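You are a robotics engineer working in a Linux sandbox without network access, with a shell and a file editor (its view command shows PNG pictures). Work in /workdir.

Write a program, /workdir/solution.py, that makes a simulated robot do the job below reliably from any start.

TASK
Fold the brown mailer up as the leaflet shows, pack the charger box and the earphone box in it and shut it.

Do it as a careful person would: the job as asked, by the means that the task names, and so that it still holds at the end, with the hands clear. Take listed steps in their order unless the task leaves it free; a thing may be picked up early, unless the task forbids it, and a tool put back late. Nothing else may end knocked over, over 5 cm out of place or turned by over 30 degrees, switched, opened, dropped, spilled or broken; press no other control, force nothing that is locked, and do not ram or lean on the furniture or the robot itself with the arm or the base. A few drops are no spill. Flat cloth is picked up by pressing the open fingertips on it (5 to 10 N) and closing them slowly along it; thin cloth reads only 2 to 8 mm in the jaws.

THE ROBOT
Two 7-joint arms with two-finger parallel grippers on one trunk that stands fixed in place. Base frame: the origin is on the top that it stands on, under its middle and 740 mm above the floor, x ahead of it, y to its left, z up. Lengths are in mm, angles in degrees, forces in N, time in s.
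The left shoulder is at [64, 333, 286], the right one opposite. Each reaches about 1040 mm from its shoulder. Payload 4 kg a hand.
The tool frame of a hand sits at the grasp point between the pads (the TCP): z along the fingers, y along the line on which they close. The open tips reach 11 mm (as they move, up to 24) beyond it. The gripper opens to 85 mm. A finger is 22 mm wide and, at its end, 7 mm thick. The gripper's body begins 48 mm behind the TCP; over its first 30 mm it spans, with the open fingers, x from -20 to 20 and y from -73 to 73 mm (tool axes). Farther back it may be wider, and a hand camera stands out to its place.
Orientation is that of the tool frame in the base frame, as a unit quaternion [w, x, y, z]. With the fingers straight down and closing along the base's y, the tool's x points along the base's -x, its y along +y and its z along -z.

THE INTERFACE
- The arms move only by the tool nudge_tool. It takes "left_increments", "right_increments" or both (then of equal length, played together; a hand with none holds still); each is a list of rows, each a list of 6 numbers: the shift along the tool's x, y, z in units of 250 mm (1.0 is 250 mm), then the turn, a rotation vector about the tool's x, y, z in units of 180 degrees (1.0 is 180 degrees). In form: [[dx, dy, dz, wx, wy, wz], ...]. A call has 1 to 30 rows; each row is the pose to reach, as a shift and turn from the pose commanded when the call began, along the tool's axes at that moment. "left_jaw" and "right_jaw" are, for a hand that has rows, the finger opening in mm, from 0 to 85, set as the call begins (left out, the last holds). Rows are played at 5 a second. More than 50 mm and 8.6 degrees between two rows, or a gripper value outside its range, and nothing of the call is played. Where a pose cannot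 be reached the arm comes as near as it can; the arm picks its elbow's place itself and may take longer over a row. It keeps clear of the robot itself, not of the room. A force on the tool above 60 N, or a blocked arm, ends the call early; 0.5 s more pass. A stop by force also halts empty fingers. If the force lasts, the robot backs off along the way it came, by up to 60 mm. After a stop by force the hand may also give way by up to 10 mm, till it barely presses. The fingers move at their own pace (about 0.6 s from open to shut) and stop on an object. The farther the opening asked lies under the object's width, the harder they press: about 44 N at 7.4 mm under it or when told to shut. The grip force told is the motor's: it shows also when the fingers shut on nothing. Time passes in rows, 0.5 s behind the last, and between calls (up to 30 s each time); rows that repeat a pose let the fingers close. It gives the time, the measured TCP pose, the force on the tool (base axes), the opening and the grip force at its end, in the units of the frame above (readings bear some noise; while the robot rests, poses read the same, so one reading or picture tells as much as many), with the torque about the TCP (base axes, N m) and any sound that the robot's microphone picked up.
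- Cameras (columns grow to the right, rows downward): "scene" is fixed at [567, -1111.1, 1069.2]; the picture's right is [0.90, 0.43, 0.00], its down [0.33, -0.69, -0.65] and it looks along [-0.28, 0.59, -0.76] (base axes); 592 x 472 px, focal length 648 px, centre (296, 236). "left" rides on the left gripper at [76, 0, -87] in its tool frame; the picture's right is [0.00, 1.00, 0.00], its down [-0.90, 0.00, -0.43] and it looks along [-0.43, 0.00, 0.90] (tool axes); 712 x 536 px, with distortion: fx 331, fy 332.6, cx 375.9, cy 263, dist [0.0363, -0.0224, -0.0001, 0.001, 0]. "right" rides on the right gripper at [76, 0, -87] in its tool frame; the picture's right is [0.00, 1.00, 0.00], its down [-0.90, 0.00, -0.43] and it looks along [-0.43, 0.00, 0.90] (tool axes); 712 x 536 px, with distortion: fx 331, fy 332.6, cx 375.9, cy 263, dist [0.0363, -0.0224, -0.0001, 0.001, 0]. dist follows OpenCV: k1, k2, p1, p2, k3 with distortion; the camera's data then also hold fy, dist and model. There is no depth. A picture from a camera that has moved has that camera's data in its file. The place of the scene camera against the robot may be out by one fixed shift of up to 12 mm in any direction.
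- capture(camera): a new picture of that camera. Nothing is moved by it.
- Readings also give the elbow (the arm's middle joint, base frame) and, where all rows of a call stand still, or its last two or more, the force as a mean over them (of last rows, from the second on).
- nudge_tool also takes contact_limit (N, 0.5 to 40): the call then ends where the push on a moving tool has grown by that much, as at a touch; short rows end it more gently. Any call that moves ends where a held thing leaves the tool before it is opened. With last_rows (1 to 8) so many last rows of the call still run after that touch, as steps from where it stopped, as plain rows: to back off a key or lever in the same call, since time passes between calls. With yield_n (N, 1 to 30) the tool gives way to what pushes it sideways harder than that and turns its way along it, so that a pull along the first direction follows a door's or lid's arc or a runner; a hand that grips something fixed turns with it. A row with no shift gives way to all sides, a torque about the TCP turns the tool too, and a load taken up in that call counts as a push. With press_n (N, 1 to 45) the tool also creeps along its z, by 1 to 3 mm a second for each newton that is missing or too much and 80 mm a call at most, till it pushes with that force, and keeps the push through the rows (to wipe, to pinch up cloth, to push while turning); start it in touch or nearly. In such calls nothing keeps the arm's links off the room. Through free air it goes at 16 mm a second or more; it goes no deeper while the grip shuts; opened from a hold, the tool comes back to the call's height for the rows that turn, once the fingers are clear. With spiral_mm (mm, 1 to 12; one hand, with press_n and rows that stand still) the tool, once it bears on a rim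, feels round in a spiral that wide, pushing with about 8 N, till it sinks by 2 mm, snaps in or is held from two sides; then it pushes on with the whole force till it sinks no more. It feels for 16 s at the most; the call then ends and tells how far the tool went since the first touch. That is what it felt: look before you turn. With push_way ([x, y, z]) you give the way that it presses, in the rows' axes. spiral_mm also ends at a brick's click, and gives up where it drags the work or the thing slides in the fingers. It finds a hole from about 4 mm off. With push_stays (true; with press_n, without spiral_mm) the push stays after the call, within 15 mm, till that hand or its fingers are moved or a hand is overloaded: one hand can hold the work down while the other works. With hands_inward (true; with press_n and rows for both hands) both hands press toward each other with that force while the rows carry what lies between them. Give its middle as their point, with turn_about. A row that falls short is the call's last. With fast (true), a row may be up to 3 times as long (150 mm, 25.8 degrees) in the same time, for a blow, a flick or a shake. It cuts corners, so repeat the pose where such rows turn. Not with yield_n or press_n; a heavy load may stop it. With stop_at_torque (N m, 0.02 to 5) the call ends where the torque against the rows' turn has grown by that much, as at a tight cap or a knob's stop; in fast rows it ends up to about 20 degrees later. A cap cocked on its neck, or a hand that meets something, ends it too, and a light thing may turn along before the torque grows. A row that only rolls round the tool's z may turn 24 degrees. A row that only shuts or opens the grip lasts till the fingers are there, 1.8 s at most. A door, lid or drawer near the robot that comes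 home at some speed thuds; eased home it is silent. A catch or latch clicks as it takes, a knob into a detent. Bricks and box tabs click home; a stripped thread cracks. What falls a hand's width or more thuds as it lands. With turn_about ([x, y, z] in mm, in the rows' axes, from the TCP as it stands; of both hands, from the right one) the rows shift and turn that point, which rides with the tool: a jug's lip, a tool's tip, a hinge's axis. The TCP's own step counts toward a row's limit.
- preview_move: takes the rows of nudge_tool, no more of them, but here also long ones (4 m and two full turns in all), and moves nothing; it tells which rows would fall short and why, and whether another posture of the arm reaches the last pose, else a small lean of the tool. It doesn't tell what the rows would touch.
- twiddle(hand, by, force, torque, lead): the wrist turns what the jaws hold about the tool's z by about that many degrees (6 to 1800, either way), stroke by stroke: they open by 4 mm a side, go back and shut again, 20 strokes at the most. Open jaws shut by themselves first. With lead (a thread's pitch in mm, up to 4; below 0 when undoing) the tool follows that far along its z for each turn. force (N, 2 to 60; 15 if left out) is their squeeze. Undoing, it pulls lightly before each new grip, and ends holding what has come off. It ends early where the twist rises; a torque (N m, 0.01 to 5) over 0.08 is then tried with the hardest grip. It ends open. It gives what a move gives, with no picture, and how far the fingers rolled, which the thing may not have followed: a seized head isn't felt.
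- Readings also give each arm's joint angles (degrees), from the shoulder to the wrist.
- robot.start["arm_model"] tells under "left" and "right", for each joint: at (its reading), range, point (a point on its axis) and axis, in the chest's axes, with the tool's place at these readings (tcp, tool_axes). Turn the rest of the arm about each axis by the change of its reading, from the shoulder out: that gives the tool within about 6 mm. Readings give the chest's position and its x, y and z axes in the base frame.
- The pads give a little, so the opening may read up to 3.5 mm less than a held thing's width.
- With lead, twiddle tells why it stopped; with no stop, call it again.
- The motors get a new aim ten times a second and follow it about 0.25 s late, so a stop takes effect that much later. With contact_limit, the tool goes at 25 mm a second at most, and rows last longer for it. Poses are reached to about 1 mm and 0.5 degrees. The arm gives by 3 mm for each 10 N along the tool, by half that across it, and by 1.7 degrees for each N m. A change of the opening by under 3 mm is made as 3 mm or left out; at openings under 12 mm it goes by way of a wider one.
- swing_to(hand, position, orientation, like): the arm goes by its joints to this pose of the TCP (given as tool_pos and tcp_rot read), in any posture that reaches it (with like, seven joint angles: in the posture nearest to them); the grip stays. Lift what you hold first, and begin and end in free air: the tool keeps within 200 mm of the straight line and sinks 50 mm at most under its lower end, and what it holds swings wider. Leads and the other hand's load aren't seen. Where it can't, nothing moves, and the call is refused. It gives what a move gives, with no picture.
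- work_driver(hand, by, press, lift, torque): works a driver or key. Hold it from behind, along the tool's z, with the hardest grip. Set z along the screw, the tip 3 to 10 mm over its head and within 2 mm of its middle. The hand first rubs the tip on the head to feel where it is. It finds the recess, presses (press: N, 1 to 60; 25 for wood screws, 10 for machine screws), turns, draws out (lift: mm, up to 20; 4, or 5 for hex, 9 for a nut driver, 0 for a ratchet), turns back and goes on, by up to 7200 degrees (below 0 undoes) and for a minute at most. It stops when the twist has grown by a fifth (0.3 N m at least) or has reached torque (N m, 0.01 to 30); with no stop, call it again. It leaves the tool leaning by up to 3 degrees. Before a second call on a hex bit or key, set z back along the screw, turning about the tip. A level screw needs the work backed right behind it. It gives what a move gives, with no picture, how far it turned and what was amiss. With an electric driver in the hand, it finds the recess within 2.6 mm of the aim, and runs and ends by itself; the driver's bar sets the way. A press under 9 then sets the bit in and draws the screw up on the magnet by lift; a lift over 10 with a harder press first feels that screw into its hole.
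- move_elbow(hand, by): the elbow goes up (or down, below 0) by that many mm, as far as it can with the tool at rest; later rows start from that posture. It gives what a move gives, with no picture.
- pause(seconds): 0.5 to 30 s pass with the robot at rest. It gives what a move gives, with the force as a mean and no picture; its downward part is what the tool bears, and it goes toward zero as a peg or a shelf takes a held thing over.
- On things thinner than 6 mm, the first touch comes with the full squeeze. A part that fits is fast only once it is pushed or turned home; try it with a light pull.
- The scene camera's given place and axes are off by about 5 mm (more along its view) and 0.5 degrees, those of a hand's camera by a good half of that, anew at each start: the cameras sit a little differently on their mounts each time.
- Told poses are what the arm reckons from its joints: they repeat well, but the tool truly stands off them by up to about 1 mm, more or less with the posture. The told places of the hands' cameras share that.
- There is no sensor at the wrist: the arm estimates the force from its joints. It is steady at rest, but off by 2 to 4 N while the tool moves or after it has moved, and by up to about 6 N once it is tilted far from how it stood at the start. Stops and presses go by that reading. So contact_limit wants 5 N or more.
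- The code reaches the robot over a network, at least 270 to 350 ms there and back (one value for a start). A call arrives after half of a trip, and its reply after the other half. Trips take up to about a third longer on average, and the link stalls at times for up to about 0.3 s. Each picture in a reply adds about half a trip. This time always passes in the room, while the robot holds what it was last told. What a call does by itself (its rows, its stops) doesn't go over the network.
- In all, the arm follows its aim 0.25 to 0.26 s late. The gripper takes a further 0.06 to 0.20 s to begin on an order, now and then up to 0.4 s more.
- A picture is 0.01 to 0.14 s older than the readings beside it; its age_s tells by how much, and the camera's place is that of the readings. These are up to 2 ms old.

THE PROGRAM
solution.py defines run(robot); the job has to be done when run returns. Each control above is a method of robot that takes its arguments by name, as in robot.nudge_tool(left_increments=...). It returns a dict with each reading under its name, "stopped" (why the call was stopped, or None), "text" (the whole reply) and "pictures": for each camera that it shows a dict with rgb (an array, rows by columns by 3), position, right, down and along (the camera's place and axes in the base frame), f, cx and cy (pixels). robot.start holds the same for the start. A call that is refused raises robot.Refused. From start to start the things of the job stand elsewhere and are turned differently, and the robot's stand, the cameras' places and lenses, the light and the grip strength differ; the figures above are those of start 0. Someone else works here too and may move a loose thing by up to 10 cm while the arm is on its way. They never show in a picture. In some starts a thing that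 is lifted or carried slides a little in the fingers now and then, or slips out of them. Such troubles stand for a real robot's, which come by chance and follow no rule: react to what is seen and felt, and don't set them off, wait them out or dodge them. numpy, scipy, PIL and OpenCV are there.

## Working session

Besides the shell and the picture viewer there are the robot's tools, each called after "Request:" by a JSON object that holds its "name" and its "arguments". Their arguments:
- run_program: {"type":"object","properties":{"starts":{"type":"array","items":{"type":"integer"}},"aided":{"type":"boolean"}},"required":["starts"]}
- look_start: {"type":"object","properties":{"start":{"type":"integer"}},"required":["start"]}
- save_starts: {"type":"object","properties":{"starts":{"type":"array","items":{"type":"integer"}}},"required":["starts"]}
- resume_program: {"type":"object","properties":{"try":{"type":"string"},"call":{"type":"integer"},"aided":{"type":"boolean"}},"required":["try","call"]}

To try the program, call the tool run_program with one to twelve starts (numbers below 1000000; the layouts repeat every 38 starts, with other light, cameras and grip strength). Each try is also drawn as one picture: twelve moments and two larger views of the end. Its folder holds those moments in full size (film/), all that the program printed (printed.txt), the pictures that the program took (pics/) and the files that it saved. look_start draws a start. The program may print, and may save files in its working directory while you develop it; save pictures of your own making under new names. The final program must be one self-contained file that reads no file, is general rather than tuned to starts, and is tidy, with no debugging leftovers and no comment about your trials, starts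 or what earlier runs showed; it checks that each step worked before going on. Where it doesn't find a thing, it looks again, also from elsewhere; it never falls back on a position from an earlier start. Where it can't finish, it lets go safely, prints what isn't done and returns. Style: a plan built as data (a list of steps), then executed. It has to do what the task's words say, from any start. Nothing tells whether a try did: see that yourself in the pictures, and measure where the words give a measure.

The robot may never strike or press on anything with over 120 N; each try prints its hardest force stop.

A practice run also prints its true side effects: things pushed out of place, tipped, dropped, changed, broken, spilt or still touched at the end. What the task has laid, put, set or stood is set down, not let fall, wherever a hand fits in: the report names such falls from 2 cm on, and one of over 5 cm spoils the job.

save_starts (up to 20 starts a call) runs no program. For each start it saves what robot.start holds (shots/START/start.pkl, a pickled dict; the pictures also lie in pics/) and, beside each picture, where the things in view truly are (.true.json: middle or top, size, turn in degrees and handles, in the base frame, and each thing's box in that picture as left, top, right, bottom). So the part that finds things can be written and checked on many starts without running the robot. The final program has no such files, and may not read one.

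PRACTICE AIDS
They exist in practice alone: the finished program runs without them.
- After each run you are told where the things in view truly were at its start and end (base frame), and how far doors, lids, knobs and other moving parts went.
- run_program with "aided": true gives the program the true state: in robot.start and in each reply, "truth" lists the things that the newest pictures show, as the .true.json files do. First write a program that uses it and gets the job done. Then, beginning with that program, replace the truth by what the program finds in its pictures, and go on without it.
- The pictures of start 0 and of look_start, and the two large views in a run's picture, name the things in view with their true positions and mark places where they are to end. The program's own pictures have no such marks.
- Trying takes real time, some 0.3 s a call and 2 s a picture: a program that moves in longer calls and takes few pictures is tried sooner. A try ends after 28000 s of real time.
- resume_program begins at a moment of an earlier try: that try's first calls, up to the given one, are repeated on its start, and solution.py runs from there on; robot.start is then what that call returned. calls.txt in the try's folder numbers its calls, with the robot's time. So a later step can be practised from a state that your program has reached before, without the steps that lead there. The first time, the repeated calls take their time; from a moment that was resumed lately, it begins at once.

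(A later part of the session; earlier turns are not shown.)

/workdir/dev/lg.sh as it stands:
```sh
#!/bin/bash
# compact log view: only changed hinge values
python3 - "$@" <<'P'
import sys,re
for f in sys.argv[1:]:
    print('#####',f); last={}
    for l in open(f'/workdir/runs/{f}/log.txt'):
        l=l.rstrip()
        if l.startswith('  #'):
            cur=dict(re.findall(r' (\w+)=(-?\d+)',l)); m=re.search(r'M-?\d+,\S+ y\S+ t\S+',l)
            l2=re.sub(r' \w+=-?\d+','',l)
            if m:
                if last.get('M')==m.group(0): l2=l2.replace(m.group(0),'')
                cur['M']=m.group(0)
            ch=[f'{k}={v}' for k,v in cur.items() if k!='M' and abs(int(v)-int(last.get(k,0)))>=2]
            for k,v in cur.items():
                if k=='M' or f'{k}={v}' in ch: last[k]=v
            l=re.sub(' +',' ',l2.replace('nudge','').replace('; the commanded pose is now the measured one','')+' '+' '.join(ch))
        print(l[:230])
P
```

Request:
{"name": "run_program", "arguments": {"starts": [61,83], "aided": true}}

```text
start 61: the program ran to its end; ended at 1121 s after 421 calls; force stops 0; side effects: none; picture: runs/043_start61/film.png
truly, at the start (base frame, mm): brown mailer middle [110.0, -161.0, 2.0], turned -106.0 degrees; charger box middle [146.0, 201.0, 10.0], turned 133.0 degrees; brown mailer inside top [114.0, -162.0, 3.0], turned -106.0 degrees; earphone box middle [5.0, -448.0, 9.0], turned -59.0 degrees; mailer leaflet middle [517.0, -159.0, 133.0], turned -102.0 degrees; brown mailer left lid wing middle [308.0, -103.0, 2.0], turned to 0.0 degrees (shut 90.0, open 0.0); brown mailer left back ear middle [226.0, -69.0, 2.0], turned to 0.0 degrees (shut 90.0, open 0.0); brown mailer tuck flap middle [357.0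, -232.0, 2.0], turned to -0.0 degrees (shut 90.0, open 0.0); brown mailer lid middle [277.0, -209.0, 2.0], turned to -0.0 degrees (shut 90.0, open 0.0); brown mailer back wall middle [194.0, -185.0, 2.0], turned to -0.0 degrees (shut 90.0, open 0.0); brown mailer left wall top middle [156.0, -2.0, 2.0], turned to 0.0 degrees (shut 90.0, open 0.0); brown mailer left inner wall middle [165.0, 31.0, 2.0], turned to 0.0 degrees (shut 90.0, open 0.0); brown mailer left outer wall middle [146.0, -36.0, 2.0], turned to -0.0 degrees (shut 90.0, open 0.0); brown mailer right lid wing middle [247.0, -315.0, 2.0], turned to 0.0 degrees (shut 90.0, open 0.0); brown mailer left front ear middle [60.0, -21.0, 2.0], turned to -0.0 degrees (shut 90.0, open 0.0); brown mailer right back ear middle [160.0, -300.0, 2.0], turned to 0.0 degrees (shut 90.0, open 0.0)
truly, at the end (base frame, mm): brown mailer middle [340.0, 232.0, 2.0], turned 56.0 degrees; charger box middle [363.0, 273.0, 13.0], turned -32.0 degrees; mailer leaflet middle [517.0, -159.0, 133.0], turned -102.0 degrees; brown mailer left wall top middle [288.0, 152.0, 64.0], turned to 94.1 degrees (shut 90.0, open 0.0); brown mailer right back ear middle [367.0, 328.0, 31.0], turned to 89.5 degrees (shut 90.0, open 0.0); brown mailer right wall top middle [393.0, 311.0, 64.0], turned to 93.0 degrees (shut 90.0, open 0.0); brown mailer left outer wall middle [286.0, 150.0, 33.0], turned to 89.6 degrees (shut 90.0, open 0.0); brown mailer back wall middle [294.0, 263.0, 33.0], turned to 91.1 degrees (shut 90.0, open 0.0); brown mailer right lid wing middle [388.0, 305.0, 39.0], turned to 89.8 degrees (shut 90.0, open 0.0); brown mailer right outer wall middle [395.0, 314.0, 33.0], turned to 89.6 degrees (shut 90.0, open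 0.0); brown mailer right inner wall middle [391.0, 308.0, 33.0], turned to 86.4 degrees (shut 90.0, open 0.0); brown mailer lid middle [340.0, 232.0, 62.0], turned to 91.3 degrees (shut 90.0, open 0.0); brown mailer front wall middle [388.0, 200.0, 33.0], turned to 89.3 degrees (shut 90.0, open 0.0); brown mailer tuck flap middle [385.0, 202.0, 32.0], turned to 88.3 degrees (shut 90.0, open 0.0)
truly, parts that move: brown mailer left lid wing turns from 90 (shut) to 0 (open) degrees: 0 at the start, 0 to 156.1 on the way, 92.7 at the end; brown mailer left back ear turns from 90 (shut) to 0 (open) degrees: 0 at the start, -27.8 to 157.1 on the way, 89.5 at the end; brown mailer tuck flap turns from 90 (shut) to 0 (open) degrees: -0 at the start, -0 to 107.3 on the way, 88.3 at the end; brown mailer lid turns from 90 (shut) to 0 (open) degrees: -0 at the start, -2.7 to 91.3 on the way, 91.3 at the end; brown mailer back wall turns from 90 (shut) to 0 (open) degrees: -0 at the start, -0.1 to 148.1 on the way, 91.1 at the end; brown mailer left wall top turns from 90 (shut) to 0 (open) degrees: 0 at the start, 0 to 98.9 on the way, 94.1 at the end; brown mailer left inner wall turns from 90 (shut) to 0 (open) degrees: 0 at the start, 0 to 109.6 on the way, 85.2 at the end; brown mailer left outer wall turns from 90 (shut) to 0 (open) degrees: -0 at the start, -0 to 90.4 on the way, 89.6 at the end
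The mailer is folded, packed and shut.

start 83: the program ran to its end; ended at 985 s after 385 calls; force stops 0; side effects: none; picture: runs/043_start83/film.png
truly, at the start (base frame, mm): brown mailer middle [230.0, -406.0, 2.0], turned -54.0 degrees; charger box middle [96.0, -102.0, 10.0], turned 64.0 degrees; brown mailer inside top [233.0, -404.0, 3.0], turned -54.0 degrees; earphone box middle [603.0, -584.0, 9.0], turned -9.0 degrees; mailer leaflet middle [585.0, -152.0, 133.0], turned -48.0 degrees; brown mailer right back ear middle [370.0, -453.0, 2.0], turned to 0.0 degrees (shut 90.0, open 0.0); brown mailer right lid wing middle [436.0, -394.0, 2.0], turned to 0.0 degrees (shut 90.0, open 0.0); brown mailer right wall top middle [326.0, -540.0, 2.0], turned to 0.0 degrees (shut 90.0, open 0.0); brown mailer right outer wall middle [306.0, -512.0, 2.0], turned to -0.0 degrees (shut 90.0, open 0.0); brown mailer right inner wall middle [346.0, -568.0, 2.0], turned to 0.0 degrees (shut 90.0, open 0.0); brown mailer back wall middle [302.0, -355.0, 2.0], turned to -0.0 degrees (shut 90.0, open 0.0); brown mailer lid middle [372.0, -304.0, 2.0], turned to -0.0 degrees (shut 90.0, open 0.0); brown mailer tuck flap middle [439.0, -256.0, 2.0], turned to -0.0 degrees (shut 90.0, open 0.0); brown mailer right front ear middle [229.0, -554.0, 2.0], turned to -0.0 degrees (shut 90.0, open 0.0); brown mailer left lid wing middle [308.0, -215.0, 2.0], turned to 0.0 degrees (shut 90.0, open 0.0); brown mailer front wall middle [159.0, -457.0, 2.0], turned to 0.0 degrees (shut 90.0, open 0.0)
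truly, at the end (base frame, mm): brown mailer middle [339.0, -228.0, 2.0], turned 126.0 degrees; brown mailer right wall top middle [283.0, -152.0, 64.0], turned to 92.4 degrees (shut 90.0, open 0.0); brown mailer right outer wall middle [281.0, -149.0, 33.0], turned to 89.6 degrees (shut 90.0, open 0.0); brown mailer right inner wall middle [285.0, -155.0, 33.0], turned to 86.9 degrees (shut 90.0, open 0.0); brown mailer right lid wing middle [287.0, -159.0, 39.0], turned to 90.9 degrees (shut 90.0, open 0.0); brown mailer right back ear middle [258.0, -170.0, 31.0], turned to 89.5 degrees (shut 90.0, open 0.0); brown mailer left wall top middle [396.0, -305.0, 64.0], turned to 93.7 degrees (shut 90.0, open 0.0); brown mailer back wall middle [294.0, -262.0, 33.0], turned to 91.0 degrees (shut 90.0, open 0.0); brown mailer left lid wing middle [389.0, -298.0, 39.0], turned to 92.6 degrees (shut 90.0, open 0.0); brown mailer left outer wall middle [397.0, -308.0, 33.0], turned to 89.6 degrees (shut 90.0, open 0.0); brown mailer left inner wall middle [393.0, -302.0, 33.0], turned to 85.7 degrees (shut 90.0, open 0.0); brown mailer lid middle [339.0, -229.0, 62.0], turned to 91.4 degrees (shut 90.0, open 0.0); brown mailer front wall middle [385.0, -195.0, 33.0], turned to 89.4 degrees (shut 90.0, open 0.0); brown mailer tuck flap middle [383.0, -197.0, 32.0], turned to 88.1 degrees (shut 90.0, open 0.0)
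truly, parts that move: brown mailer right back ear turns from 90 (shut) to 0 (open) degrees: 0 at the start, -30.9 to 157 on the way, 89.5 at the end; brown mailer right lid wing turns from 90 (shut) to 0 (open) degrees: 0 at the start, 0 to 153.7 on the way, 90.9 at the end; brown mailer right wall top turns from 90 (shut) to 0 (open) degrees: 0 at the start, 0 to 97.5 on the way, 92.4 at the end; brown mailer right outer wall turns from 90 (shut) to 0 (open) degrees: -0 at the start, -0 to 90.4 on the way, 89.6 at the end; brown mailer right inner wall turns from 90 (shut) to 0 (open) degrees: 0 at the start, 0 to 109.9 on the way, 86.9 at the end; brown mailer back wall turns from 90 (shut) to 0 (open) degrees: -0 at the start, -0.2 to 148.9 on the way, 91 at the end; brown mailer lid turns from 90 (shut) to 0 (open) degrees: -0 at the start, -1.9 to 91.4 on the way, 91.4 at the end; brown mailer tuck flap turns from 90 (shut) to 0 (open) degrees: -0 at the start, -0 to 106.9 on the way, 88.1 at the end
The mailer is folded, packed and shut.
```

```bash
cd /workdir; head -24 /tmp/top.txt; ls /tmp/dry | wc -l; dev/lg.sh 043_start61 | grep -v "^ #\|work\|short\|at call\|view \|   box " | cut -c1-150 | sed -n '/== front/,$p'
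```

```text
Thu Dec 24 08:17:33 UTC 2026
%CPU   RSS     TIME COMMAND
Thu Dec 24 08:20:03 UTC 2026
%CPU   RSS     TIME COMMAND
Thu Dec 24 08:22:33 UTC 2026
%CPU   RSS     TIME COMMAND
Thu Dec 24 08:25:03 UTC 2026
%CPU   RSS     TIME COMMAND
15
== front wall
   drag left [  0.  228.9  26.    0.   24.    0.   34. ] [240. 160. 300.]
   see [87, 88] 0.9s 0.69 err [ 0.3  0.1 -0.2]
 room 25.2 right hold [-30.  25.   3.  90.   0.  30.  44.] way [ -60. -140.   -1.  -90.    0.    0.    0.]
   see [97, 98, 99] 1.2s 0.61 err [-0.5  0.8 -0.3]
HALT the mailer has been moved
   see [103, 104] 2.3s 0.65 err [-0.1  0.7 -0.6]
 room 21.6 right hold [-30.  25.   3.  90.   0.  30.  44.] way [ -60. -140.   -1.  -90.    0.    0.    0.]
   see [109, 110, 111] 0.1s 0.60 err [-0.2 -0.1 -0.2]
   edge beyond -1.6 [-1.7 -0.3 -0.7]
   see [124, 125] 2.8s 0.60 err [-2.4  0.1 -0.1] Lfe 15/-24 Rfe -17/-24 F 69/90
== lid
 room 30.3 left hold [168.    0.    2.8   0.   28.    0.   62. ] way [ 50. 228.  26.   0.   0.  -0.   0.]
   see [135, 136, 137] 3.3s 0.53 err [-1.1 -0.8  0.1] Lw 7/0 Rfe -18/-24 F 77/90
   see [146, 147] 4.7s 0.43 err [ 1.9 -0.8 -0.2]
== back wall
 room 40.4 left hold [168.    0.    2.8   0.   28.    0.   62. ] way [ 72.   81.5  48.6 180.  -12.   34.    0. ]
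   see [150, 151, 152] 6.7s 0.45 err [ 0.3  0.5 -0.1] T 14/43 F 77/90
   see [160, 161] 2.2s 0.59 err [-1.3 -0.3  0.3] Rfe -18/-24 F 77/90
== right back ear
   drag left [  0.  -56.5  26.    0.   24.    0.   34. ] [360. 320. 105.]
   see [173, 174] 4.5s 0.35 err [ 0.4 -1.  -0.1] Lfe -1/-24
 room 30.1 left hold [-52.  -56.5  26.  180.  -12.   -0.   34. ] way [138.  108.4  16.   25.   38.    0.    0. ]
   see [182, 183, 184] 1.4s 0.52 err [ 0.7 -0.1 -0.1]
   see [191, 192] 3.3s 0.48 err [-0.6 -0.2  0. ] Rfe -5/-24
== right front ear
 room 43.2 left hold [-52.  -56.5  26.  180.  -12.   -0.   34. ] way [ 138. -109.   27.  315.   18.    0.    0.]
   see [194, 195, 196] 0.7s 0.50 err [0.1 0.4 0.1]
   see [203, 204] 2.2s 0.47 err [ 1.1  0.  -0. ] Rfe 0/88
== right side
 room 29.0 left hold [-52.  -56.5  26.  180.  -36.   -0.   34. ] way [120.  47. 128. -90.  28.   0.   0.]
   see [211, 212, 213] 7.1s 0.42 err [ 0.2 -0.  -0. ]
   see [241, 242] 2.3s 0.58 err [ 0.1 -1.7  0.1]
== left back ear
 room 21.1 right hold [ 52.  -56.5  26.    0.    0.    0.   34. ] way [-138.  105.   16.  180.  -38.    0.    0.]
   see [250, 251, 252] 6.8s 0.43 err [ 0.1 -0.4 -0.3]
   see [258, 259] 5.2s None err [ 1.1 -0.4 -0.3] Lfe -32/-24
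   SUBST place
== left front ear
 room 32.0 right hold [ 52.  -56.5  26.    0.    0.    0.   34. ] way [-138. -109.   27.  225.  -18.    0.    0.]
   see [261, 262, 263] 4.1s 0.45 err [ 1.  -0.2 -0.1]
   see [269, 270] 7.7s 0.42 err [ 2.3 -1.1  0.1] Lw 31/0 Rfe 95/89 Lbe 95/89
== left side
   drag right [  0.  -56.5  26.  180.  -24.   -0.   34. ] [320. 280.  90.]
   see [279, 280] 0.7s 0.50 err [-0.3 -1.9  0.3]
 room 28.0 right hold [ 52.  -56.5  26.    0.   24.    0.   34. ] way [-120.   47.  128.  -90.  -28.    0.    0.]
   see [287, 288, 289] 12.5s 0.42 err [1.  0.4 0.3] Rw -8/0 Lw -9/0 Rt 66/93
   see [317, 318] 3.3s 0.46 err [-1.2  2.   0.3] Rt 64/93
== left wing
 room 28.7 right hold [ 52.  -56.5  26.    0.   24.    0.   34. ] way [-135.9  103.   116.   270.   -28.     0.     0. ]
   see [320, 321, 322] 8.4s 0.41 err [-0.1  3.  -0.5] Rt 56/93
   see [328, 329] 5.7s 0.40 err [-2.1  2.   0.7] T 62/42 Lw 75/93 Rt 51/93
== right wing
 room 29.3 left hold [-52.  -56.5  26.  180.   -0.   -0.   34. ] way [135.9 105.  116.    0.   45.    0.    0. ]
   see [337, 338, 339] 0.9s 0.50 err [ 0.4  0.9 -0.3]
   see [345, 346] 3.7s 0.47 err [-0.1 -0.2 -0.3] Lt 59/94 Lbe 96/89
== charger box
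   drag right [  0.  -56.5  26.    0.    0.    0.   34. ] [ 320.  240. -300.]
   see [355, 356] 0.3s None err [-2.  0.  0.]
   SUBST place
 room [-279.9 -296.6 -259.4   -2.6    7.4  -25.4   30.    29.    28.   -18.2  -29.   -12.8]
   found charger box [ 359.9 -478.9  120.7] err [0.9 0.1 0.7] z,tilt [10.  0.] in mailer [-604.2 -391.5]
   in hand [ 0.6 -0.2  0.3 -0.2  0.2 -0.   0. ] [0.9 0.6 0.5 0.7 0.4 0.8 0. ] 0.94
   held err [-0.4 -0.5  0.7] tilt 0.0
   see [366, 367] 0.5s 0.48 err [-1.5  0.6  0.3]
   see [377, 378] 1.5s None err [ 2.5 -1.4  1.3]
   SUBST place
   found charger box [339.8 282.9 150.8] err [ 0.8 -0.1 -0.2] z,tilt [13.  0.] in mailer [46.   3.1]
== earphone box
 room [-147.9 -140.8 -157.1 -282.3 -291.9 -270.8   -3.9   -2.3   -3.8   30.    29.    28. ]
   found earphone box [  81.8 -600.1   29.8] err [ 0.8 -0.1 -0.2] z,tilt [9. 0.] in mailer [-843.8 -230.5]
   in hand [ 1.6 -0.2  4.1 -0.1  0.  -0.   0. ] [1.2 0.5 0.8 0.8 0.6 0.9 0. ] 0.91
   held err [ 0.2  0.2 -0.5] tilt 0.0
   see [389, 390] 1.6s 0.53 err [-0.5  1.2  0.1] Ri 63/86
   see [399, 400] 1.6s None err [-0.5  1.2  0.1]
   SUBST place
   found earphone box [323.2 210.3 149.7] err [ 25.2 -13.7   0.7] z,tilt [12.  0.] in mailer [-25.7   7.9]
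   SUBST box
== shut
 room 24.3 right hold [ 50.   69.6  42.  270.   32.9  19.    0. ] way [ 41.5  57.4 196.6   0.  -14.    8.   60. ]
   see [404, 405, 406] 0.8s 0.56 err [ 0.3 -0.9  0.9] Lw 85/92
   see [414, 415] 2.1s 0.51 err [-13.9  11.3   0.8] B 107/91 Lid 69/91
   SUBST place
   see [414, 415, 418] 1.5s 0.57 err [0.3 0.8 0.8] T 107/88
END {'mailer': array([340., 232.,  56.]), 'folds': {'floor': 0.0, 'front wall': 89.3, 'back wall': 91.1, 'lid': 91.3, 'flap': 88.3, 'left front ear': 
```

View /workdir/runs/043_start61/film.png

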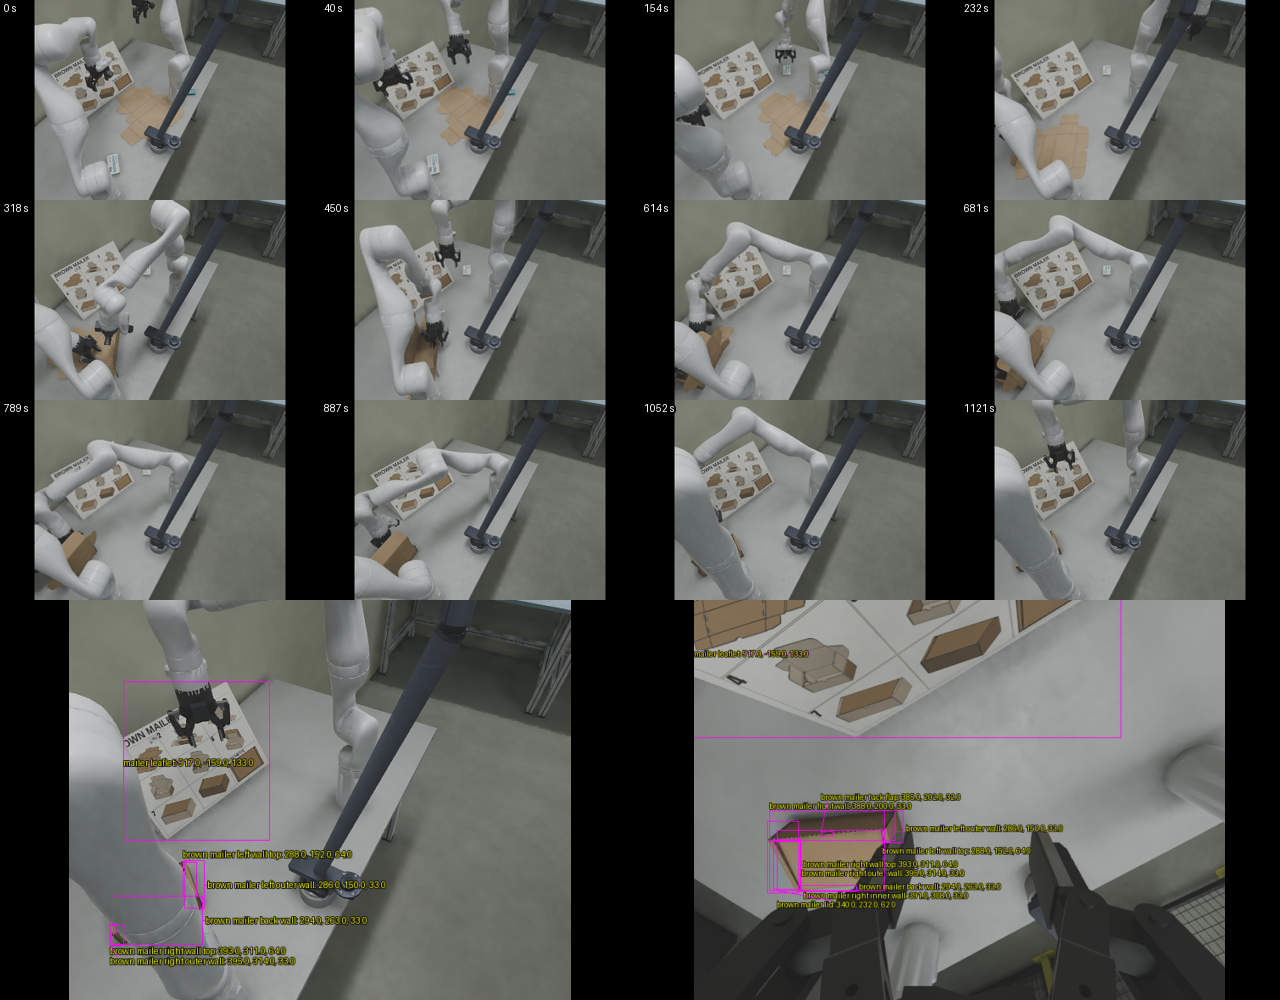

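```bash
cd /workdir; ls; wc -l src/*.py dev/*.py; ls /tmp/dry; ps aux | grep -v grep | grep -c fake.py; cat dev/lg.sh
```

```text
__pycache__
dev
pics
runs
shots
solution.py
src
start0
   335 src/p1_robot.py
   155 src/p2_world.py
   478 src/p3_steps.py
   391 src/p4_planner.py
   480 src/p5_vision.py
   606 src/p6_job.py
    42 dev/a0.py
    62 dev/a1.py
     4 dev/a2.py
    10 dev/a3.py
    20 dev/a4.py
    17 dev/a5.py
    18 dev/e1.py
    28 dev/e2.py
    29 dev/e3.py
    31 dev/e4.py
    17 dev/e5.py
    15 dev/e6.py
    19 dev/e7.py
   135 dev/fake.py
    79 dev/h.py
    18 dev/lay.py
    31 dev/lay2.py
    60 dev/lib0.py
    41 dev/log.py
    15 dev/vis0.py
    25 dev/vt.py
  3161 total
11.txt
12.txt
17.txt
18.txt
2.txt
21.txt
24.txt
29.txt
3.txt
32.txt
34.txt
35.txt
37.txt
5.txt
6.txt
2
#!/bin/bash
# compact log view: only changed hinge values
python3 - "$@" <<'P'
import sys,re
for f in sys.argv[1:]:
    print('#####',f); last={}
    for l in open(f'/workdir/runs/{f}/log.txt'):
        l=l.rstrip()
        if l.startswith('  #'):
            cur=dict(re.findall(r' (\w+)=(-?\d+)',l)); m=re.search(r'M-?\d+,\S+ y\S+ t\S+',l)
            l2=re.sub(r' \w+=-?\d+','',l)
            if m:
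                if last.get('M')==m.group(0): l2=l2.replace(m.group(0),'')
                cur['M']=m.group(0)
            ch=[f'{k}={v}' for k,v in cur.items() if k!='M' and abs(int(v)-int(last.get(k,0)))>=2]
            for k,v in cur.items():
                if k=='M' or f'{k}={v}' in ch: last[k]=v
            l=re.sub(' +',' ',l2.replace('nudge','').replace('; the commanded pose is now the measured one','')+' '+' '.join(ch))
        print(l[:230])
P
```

```bash
cd /workdir; cat src/p1_robot.py src/p2_world.py
```

```text
"""Fold the brown mailer, pack the charger box and the earphone box, and shut it.

Lengths are in mm and angles in degrees.  A hand's pose is seven numbers: the place of the
closed fingertips (x, y, z), the heading of the tool's x axis, the lean of the tool's body
away from the vertical (toward x, toward y) and the opening of the jaws.
"""
import itertools
import re
from dataclasses import dataclass, field, replace

import cv2
import numpy as np
from scipy.optimize import least_squares
from scipy.sparse import coo_matrix
from scipy.sparse.csgraph import dijkstra
from scipy.spatial import ConvexHull
from scipy.spatial.transform import Rotation

# ---------------------------------------------------------------- geometry

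X, Y, Z, YAW, LEAN_X, LEAN_Y, JAW = range(7)
UP = np.array([0.0, 0.0, 1.0])


def sin(angle):
    return np.sin(np.radians(angle))


def cos(angle):
    return np.cos(np.radians(angle))


def heading(x, y):
    return np.degrees(np.arctan2(y, x))


def wrap(angle):
    return (angle + 180.0) % 360.0 - 180.0


def norm(vectors):
    return np.sqrt(np.einsum("...i,...i", vectors, vectors))


def stack(*parts):
    return np.stack(np.broadcast_arrays(*parts), -1).astype(float)


def turned(xy, angle):
    c, s = cos(angle), sin(angle)
    return stack(c * xy[..., 0] - s * xy[..., 1], s * xy[..., 0] + c * xy[..., 1])


def to_base(place, points):
    """Points given in the frame of a place on the table (x, y, heading), in the base frame."""
    xy = turned(points, place[..., 2]) + place[..., :2]
    return stack(xy[..., 0], xy[..., 1], points[..., 2])


def to_local(place, points):
    xy = turned(points[..., :2] - place[..., :2], -place[..., 2])
    return stack(xy[..., 0], xy[..., 1], points[..., 2])


def pose(x, y, z, yaw, lean=0.0, toward=0.0, jaw=0.0):
    return stack(x, y, z, yaw, lean * cos(toward), lean * sin(toward), jaw)


def placed(place, poses):
    """Hand poses given in the frame of a place, in the base frame."""
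    tip = to_base(place, poses[..., :3])
    lean = turned(poses[..., LEAN_X:JAW], place[..., 2])
    return stack(tip[..., 0], tip[..., 1], tip[..., 2], poses[..., YAW] + place[..., 2],
                 lean[..., 0], lean[..., 1], poses[..., JAW])


def shifted(poses, x=0.0, y=0.0, z=0.0):
    return poses + np.array([x, y, z, 0, 0, 0, 0])


def with_jaw(poses, jaw):
    poses = poses.copy()
    poses[..., JAW] = jaw
    return poses


def hand_axes(poses):
    """The tool's x axis, its side and its way from the fingertips to the wrist, as rows."""
    lean = np.hypot(poses[..., LEAN_X], poses[..., LEAN_Y])
    toward = heading(poses[..., LEAN_X], poses[..., LEAN_Y])
    up = stack(sin(lean) * cos(toward), sin(lean) * sin(toward), cos(lean))
    ahead = stack(cos(toward) * cos(lean), sin(toward) * cos(lean), -sin(lean))
    aside = stack(-sin(toward), cos(toward), 0.0)
    c, s = cos(poses[..., YAW] - toward)[..., None], sin(poses[..., YAW] - toward)[..., None]
    return np.stack([c * ahead + s * aside, c * aside - s * ahead, up], -2)


def tool_frame(hand_pose):
    """The TCP and the rotation matrix of the tool frame."""
    x, side, up = hand_axes(hand_pose)
    return hand_pose[:3] + TIP * up, np.stack([x, -side, -up], 1)


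def pose_of(tcp, quaternion, jaw):
    matrix = Rotation.from_quat(np.roll(quaternion, -1)).as_matrix()
    up = -matrix[:, 2]
    lean, toward = np.degrees(np.arccos(min(up[2], 1.0))), heading(up[0], up[1])
    unturned = hand_axes(pose(0, 0, 0, 0, lean, toward))
    yaw = heading(matrix[:, 0] @ unturned[0], matrix[:, 0] @ unturned[1])
    return pose(*(np.asarray(tcp) - TIP * up), yaw, lean, toward, jaw)


def box_gap(points, low, high):
    """Signed distance from points to an axis-aligned box."""
    out = np.maximum(low - points, points - high)
    return norm(np.maximum(out, 0.0)) + np.minimum(out.max(-1), 0.0)


def rod_gap(points, start, end):
    along = end - start
    share = np.clip((points - start) @ along / (along @ along), 0.0, 1.0)
    return norm(points - start - share[..., None] * along)


# ---------------------------------------------------------------- the robot's body

HANDS = ("left", "right")
OTHER = {"left": "right", "right": "left"}
SIGN = {"left": 1.0, "right": -1.0}
SHOULDER = {hand: np.array([60.0, 330.0 * SIGN[hand], 286.0]) for hand in HANDS}
UPPER_ARM, FOREARM, HAND_LENGTH = 421.0, 314.0, 335.0
TIP = 24.0                                  # from the TCP to the closed fingertips

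# Balls that cover a hand: x, side, height, radius, sideways shift for each mm of opening.
HAND_BALLS = np.array(
    [(0, s * y, h, r, s * k) for s in (1, -1) for y, h, r, k in (
        (1, 13, 13, 0.53), (4, 34, 14, 0.5), (22, 60, 18, 0.3), (41, 86, 20, 0.1),
        (22, 108, 24, 0.05))]
    + [(80, 0, 122, 23, 0), (52, 0, 140, 18, 0), (58, 22, 175, 25, 0), (58, -22, 175, 25, 0),
       (-42, 0, 124, 22, 0), (0, 0, 148, 42, 0), (0, 0, 192, 42, 0), (0, 0, 238, 42, 0),
       (0, 0, 286, 45, 0), (0, 0, 335, 50, 0)], float)
FOREARM_SHARES = np.array([0.25, 0.5, 0.75, 1.0])
UPPER_ARM_SHARES = np.array([0.2, 0.4, 0.6, 0.8])
RADII = np.r_[HAND_BALLS[:, 3], 46, 46, 48, 58, 50, 50, 50, 50]
IN_HAND = len(HAND_BALLS)
ELBOW = IN_HAND + len(FOREARM_SHARES) - 1

# Rods that cover what stands still: start, end, radius.
STAND = [(np.array(a, float), np.array(b, float), r) for a, b, r in (
    ((60, 330, 0), (60, 330, 290), 52), ((60, -330, 0), (60, -330, 290), 52),
    ((0, 0, 0), (0, 0, 50), 48), ((-70, 0, 95), (42, 0, 95), 32),
    ((-10, 0, 90), (-125, 0, 620), 24), ((-90, 0, 680), (-60, 0, 690), 80))]


def hand_balls(poses, axes=None):
    axes = hand_axes(poses) if axes is None else axes
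    spread = HAND_BALLS[:, 1] + HAND_BALLS[:, 4] * poses[..., JAW, None]
    return poses[..., None, :3] + stack(HAND_BALLS[:, 0], spread, HAND_BALLS[:, 2]) @ axes


def posture(hand, poses):
    """With the elbow up: the arm's balls, its room to the joints' limits, its last joint."""
    axes = hand_axes(poses)
    up = axes[..., 2, :]
    wrist = poses[..., :3] + HAND_LENGTH * up
    span = wrist - SHOULDER[hand]
    length = norm(span)
    way = heading(span[..., 0], span[..., 1])
    out = np.hypot(span[..., 0], span[..., 1])
    bend = (UPPER_ARM ** 2 + length ** 2 - FOREARM ** 2) / (2 * UPPER_ARM * length)
    rise = heading(out, span[..., 2]) + np.degrees(np.arccos(np.clip(bend, -1, 1)))
    elbow = SHOULDER[hand] + UPPER_ARM * stack(cos(rise) * cos(way), cos(rise) * sin(way),
                                               sin(rise))
    forearm = (wrist - elbow) / norm(wrist - elbow)[..., None]
    across = stack(-sin(way), cos(way), 0.0)
    tilt = -(up * forearm).sum(-1)
    joint6 = np.degrees(np.arccos(np.clip(tilt, -1, 1)))
    joint5 = heading(-(up * np.cross(across, forearm)).sum(-1), -(up * across).sum(-1))
    joint7 = heading((axes[..., 0, :] * forearm).sum(-1), (axes[..., 1, :] * forearm).sum(-1))
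    room = np.min([length - 250, 728 - length, out - 110, 2 * (114 - joint6), 3 * (joint6 - 6),
                   115 - np.abs(joint5), 1.5 * (170 - np.abs(joint7)), 3 * (150 - np.abs(way))], 0)
    balls = np.concatenate([
        hand_balls(poses, axes),
        wrist[..., None, :] + FOREARM_SHARES[:, None] * (elbow - wrist)[..., None, :],
        elbow[..., None, :] + UPPER_ARM_SHARES[:, None] * (SHOULDER[hand] - elbow)[..., None, :]],
        -2)
    return balls, room, joint7


def stand_gap(balls):
    """The gap from an arm's hand and forearm to the arms' bases and the mast."""
    moving = slice(0, IN_HAND + len(FOREARM_SHARES))
    return np.min([(rod_gap(balls[..., moving, :], a, b) - RADII[moving]).min(-1) - r
                   for a, b, r in STAND], 0)


def mutual_gap(one, other):
    square = ((one ** 2).sum(-1)[..., :, None] + (other ** 2).sum(-1)[..., None, :]
              - 2 * one @ np.swapaxes(other, -1, -2))
    gaps = np.sqrt(np.maximum(square, 0.0))
    return (gaps - RADII[:one.shape[-2], None] - RADII[:other.shape[-2]]).min((-1, -2))


def way_from_base(hand, poses):
    wrist = poses[..., :3] + HAND_LENGTH * hand_axes(poses)[..., 2, :] - SHOULDER[hand]
    return heading(wrist[..., 0], wrist[..., 1])


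def unwound(hand, hand_pose, twist=None):
    """The same pose, its heading counted so that the wrist's dead angle is never crossed."""
    hand_pose = hand_pose.copy()
    twist = posture(hand, hand_pose)[2] if twist is None else twist
    near = way_from_base(hand, hand_pose) - twist
    hand_pose[YAW] = near + wrap(hand_pose[YAW] - near)
    return hand_pose


ROW_STEP, ROW_TURN = 44.0, 7.3              # the most that one row may shift and turn


def steps_between(start, end, step, turn):
    change = end - start
    return int(np.ceil(max(norm(change[:3]) / step, norm(change[LEAN_X:JAW]) / turn,
                           norm(change[YAW:JAW]) / turn, 1e-6)))


def dense(keys, step=ROW_STEP, turn=ROW_TURN):
    """Poses along straight lines through the keys, without the first key."""
    path = []
    for start, end in zip(keys, keys[1:]):
        count = steps_between(start, end, step, turn)
        path += [start + (end - start) * (k + 1) / count for k in range(count)]


class Halt(Exception):
    """The step at hand can't go on."""


class Arms:
    """Plays hand poses on the robot and keeps track of what each hand was last told."""

    def __init__(self, robot):
        self.robot = robot
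        self.reading = robot.start
        self.told = {hand: self.measured(hand) for hand in HANDS}
        for hand in HANDS:
            self.told[hand][JAW] = min(self.told[hand][JAW], 85.0)

    def measured(self, hand):
        found = pose_of(self.reading[hand + "_tool_pos"], self.reading[hand + "_tcp_rot"],
                        self.gap(hand))
        return unwound(hand, found, SIGN[hand] * self.reading[hand + "_joint angles"][6])

    def gap(self, hand):
        return self.reading[hand + "_finger_gap"]

    def force(self, hand):
        return np.array(self.reading[hand + "_contact_force"])

    def lag(self, hand):
        """How far the fingertips are kept from where they were told to be."""
        return (self.told[hand] - self.measured(hand))[:3]

    def settle(self, hand):
        """In free air, count from where the hand truly is."""
        self.told[hand][:JAW] = self.measured(hand)[:JAW]

    def take(self, reply):
        self.reading = reply

    def rows(self, hand, path):
        tcp, matrix = tool_frame(self.told[hand])
        frames = [tool_frame(p) for p in path]
        return [np.r_[(p - tcp) @ matrix / 250,
                      Rotation.from_matrix(matrix.T @ m).as_rotvec() / np.pi].tolist()
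                for p, m in frames]

    def play(self, paths, excuses=4, **options):
        """Play dense paths, one a hand.  Returns why they were stopped, or None.

        The robot also stops where parted fingers merely part from the card; that is excused.
        """
        count = max(len(path) for path in paths.values())
        paths = {hand: path[np.minimum(np.arange(count), len(path) - 1)]
                 for hand, path in paths.items()}
        start = 0
        while start < count:
            end = min(start + 30, count)
            for hand, path in paths.items():
                same = ((path[start:end, JAW] == path[start, JAW])
                        & (np.abs(path[start:end, YAW] - path[start, YAW]) < 140))
                end = start + (len(same) if same.all() else int(same.argmin()))
            call = dict(options)
            for hand, path in paths.items():
                call[hand + "_increments"] = self.rows(hand, path[start:end])
                if path[start, JAW] != self.told[hand][JAW]:
                    call[hand + "_jaw"] = float(path[start, JAW])
            self.take(self.robot.nudge_tool(**call))
            stopped = self.reading["stopped"]
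            for hand, path in paths.items():
                self.told[hand] = path[end - 1].copy()
                if stopped or f"{hand} hand out of reach" in self.reading["text"]:
                    self.settle(hand)
            brushed = re.search(r"row (\d+) \((\w+) hand\): the held thing left", stopped or "")
            if brushed and self.told[brushed[2]][JAW] > 0 and excuses:
                rest = {hand: self.path(hand, path[start + int(brushed[1]) - 1:])
                        for hand, path in paths.items()}
                return self.play(rest, excuses - 1, **options)
            if stopped:
                return stopped
            start = end
        return None

    def path(self, hand, keys, step=ROW_STEP, turn=ROW_TURN):
        """A dense path from the hand's pose through the keys; the jaws change at once."""
        path, last = [], self.told[hand]
        for key in np.reshape(keys, (-1, 7)):
            key = unwound(hand, key)
            path.append(with_jaw(dense([last, key], step, turn), key[JAW]))
            last = key
        return np.concatenate(path)

    def move(self, hand, keys, step=ROW_STEP, turn=ROW_TURN, **options):
        return self.play({hand: self.path(hand, keys, step, turn)}, **options)

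    def push(self, hand, keys, way, force, **options):
        """Go through the keys while pushing that way with that force."""
        way = tool_frame(self.told[hand])[1].T @ way
        stopped = self.move(hand, keys, press_n=force, push_way=way.tolist(), **options)
        self.settle(hand)
        return stopped

    def wait(self, seconds):
        self.take(self.robot.pause(seconds=seconds))


# ---------------------------------------------------------------- the things
# The mailer's own frame: u to the right, v toward the lid, from the middle of its floor.

@dataclass
class Panel:
    parent: str
    hinge: np.ndarray       # a point of its crease on the flat blank
    outward: float          # heading from the crease to its free end
    outline: np.ndarray

    def __post_init__(self):
        self.hinge = np.array([*self.hinge, CARD / 2])
        self.outline = np.array([(u, v, CARD / 2) for u, v in self.outline], float)
        self.sides = ConvexHull(self.outline[:, :2]).equations

    def gap(self, points):
        """Distance from points, given on the flat blank, to the panel."""
        aside = (points[..., :2] @ self.sides[:, :2].T + self.sides[:, 2]).max(-1)
        return np.hypot(np.maximum(aside, 0), points[..., 2] - CARD / 2) - CARD / 2


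def mirrored(half):
    return half + [(-u, v) for u, v in reversed(half)]


def blank():
    """The panels of the flat blank, parents first."""
    panels = {
        "floor": Panel("", (0, 0), 0, mirrored([(98.3, -56.5), (98.3, 56.5)])),
        "front wall": Panel("floor", (0, -56.5), -90, mirrored(
            [(0, -109), (7, -112), (10, -119), (95, -119), (95, -56.5)])),
        "back wall": Panel("floor", (0, 56.5), 90, mirrored([(95, 56.5), (95, 119.4)])),
        "lid": Panel("back wall", (0, 119.4), 90, mirrored([(86.9, 119.4), (86.9, 228.9)])),
        "flap": Panel("lid", (0, 228.9), 90, mirrored(
            [(84, 228.9), (84, 268), (79, 280), (67, 285)]))}
    ear = [(95, 59), (145, 59), (145, 102), (123, 117), (95, 117)]
    for side, s in SIDES.items():
        def add(name, parent, hinge, outline):
            panels[f"{side} {name}"] = Panel(parent, (s * hinge, 0), 90 - 90 * s,
                                             [(s * u, v) for u, v in outline])
        add("front ear", "front wall", 95, [(u, -v) for u, v in ear])
        add("back ear", "back wall", 95, ear)
        add("wing", "lid", 86.9, [(86.9, 121), (100, 124.4), (117, 136.4), (132, 154.4),
                                  (143, 171.4), (143, 203), (86.9, 222)])
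        add("outer wall", "floor", 98.3, [(98.3, -57), (161.3, -57), (161.3, 57), (98.3, 57)])
        add("wall top", f"{side} outer wall", 161.3,
            [(161.3, -54), (168.2, -54), (168.2, 54), (161.3, 54)])
        add("inner wall", f"{side} wall top", 168.2,
            [(168.2, -53), (230, -51), (230, 51), (168.2, 53)])
    return panels


CARD = 3.0
SIDES = {"left": -1, "right": 1}
PANELS = blank()
FLAT = {name: 0.0 for name in PANELS}
BOXES = {"charger box": np.array([98.0, 52.0, 20.0]), "earphone box": np.array([78.0, 50.0, 18.0])}
TRAY = np.array([98.3, 56.5, 63.0])          # half sizes and height
TABLE = np.array([700.0, 375.0])            # half sizes; the wall runs along its +y edge
LEAFLET = np.array([210.0, 96.5, 265.0])    # half sizes and height; it faces -y
LEAFLET_RAKE = 30.0                         # its board leans back by this much


def panel_frames(folds):
    """For each panel, the rotation and shift that take it from the flat blank to its place."""
    frames = {"": (np.eye(3), np.zeros(3))}
    for name, panel in PANELS.items():
        axis = np.array([sin(panel.outward), -cos(panel.outward), 0.0])
        turn = cv2.Rodrigues(axis * np.radians(folds[name]))[0]
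        matrix, shift = frames[panel.parent]
        frames[name] = matrix @ turn, matrix @ (panel.hinge - turn @ panel.hinge) + shift
    return frames


def outlines(folds):
    frames = panel_frames(folds)
    return {name: panel.outline @ frames[name][0].T + frames[name][1]
            for name, panel in PANELS.items()}


def card_gap(points, folds, names=PANELS):
    """The distance from points, given in the mailer's frame, to those panels."""
    frames = panel_frames(folds)
    return np.min([PANELS[name].gap((points - frames[name][1]) @ frames[name][0])
                   for name in names], 0)


def hand_gap(balls, folds, names=PANELS):
    """The gap from a hand's balls, given in the mailer's frame, to those panels."""
    return (card_gap(balls, folds, names) - RADII[:IN_HAND]).min(-1)


def behind_card(points, eye, folds):
    """Which points the card hides from an eye; all is given in the mailer's frame."""
    hidden = np.zeros(np.broadcast(points, eye).shape[:-1], bool)
    for name, (matrix, shift) in list(panel_frames(folds).items())[1:]:
        p, e = ((q - shift) @ matrix - CARD / 2 * UP for q in (points, eye))
        crosses = p[..., 2] * e[..., 2] < 0
        share = p[..., 2] / np.where(crosses, p[..., 2] - e[..., 2], 1)
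        sides = PANELS[name].sides
        through = (p + share[..., None] * (e - p))[..., :2]
        hidden |= crosses & ((through @ sides[:, :2].T + sides[:, 2]).max(-1) < 1.5)
    return hidden


def card_points(folds):
    """Points all round the panels' edges."""
    points = []
    for outline in outlines(folds).values():
        for a, b in zip(outline, np.roll(outline, -1, 0)):
            points += list(np.linspace(a, b, int(norm(b - a) // 35) + 1, endpoint=False))
    return thinned(np.array(points), 18)


def thinned(points, spacing):
    return points[np.unique(np.round(points / spacing), axis=0, return_index=True)[1]]


@dataclass
class Scene:
    """Where things stand; each place is x, y and a heading."""
    table: np.ndarray = None
    leaflet: np.ndarray = None
    mailer: np.ndarray = None
    folds: dict = field(default_factory=FLAT.copy)
    boxes: dict = field(default_factory=dict)       # those that lie on the table
    packed: dict = field(default_factory=dict)      # those in the tray, in the mailer's frame

    def room_gap(self, points):
        """Distance from points to the wall and the leaflet."""
        gap = TABLE[1] - to_local(self.table, points)[..., 1]
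        if self.leaflet is None:
            return gap
        p = to_local(self.leaflet, points)
        board = p[..., 2] * sin(LEAFLET_RAKE) - (p[..., 1] + LEAFLET[1]) * cos(LEAFLET_RAKE)
        return np.minimum(gap, np.maximum(board, box_gap(p, -LEAFLET, LEAFLET)))

    def box_gap(self, points, name):
        half = BOXES[name] * [0.5, 0.5, 1.0]
        return box_gap(to_local(self.boxes[name], points), -half, half)

    def inset(self, points):
        """How far points lie within the table's edges."""
        return (TABLE - np.abs(to_local(self.table, points)[..., :2])).min(-1)

    def reach(self, hand, poses):
        """For poses of a hand: its arm's balls, the room that it has, its last joint."""
        balls, room, twist = posture(hand, poses)
        near = room > -15
        some = balls[near]
        room[near] = np.min([room[near], stand_gap(some) - 8,
                             (self.room_gap(some) - RADII).min(-1) - 8], 0)
        return balls, room, twist
```

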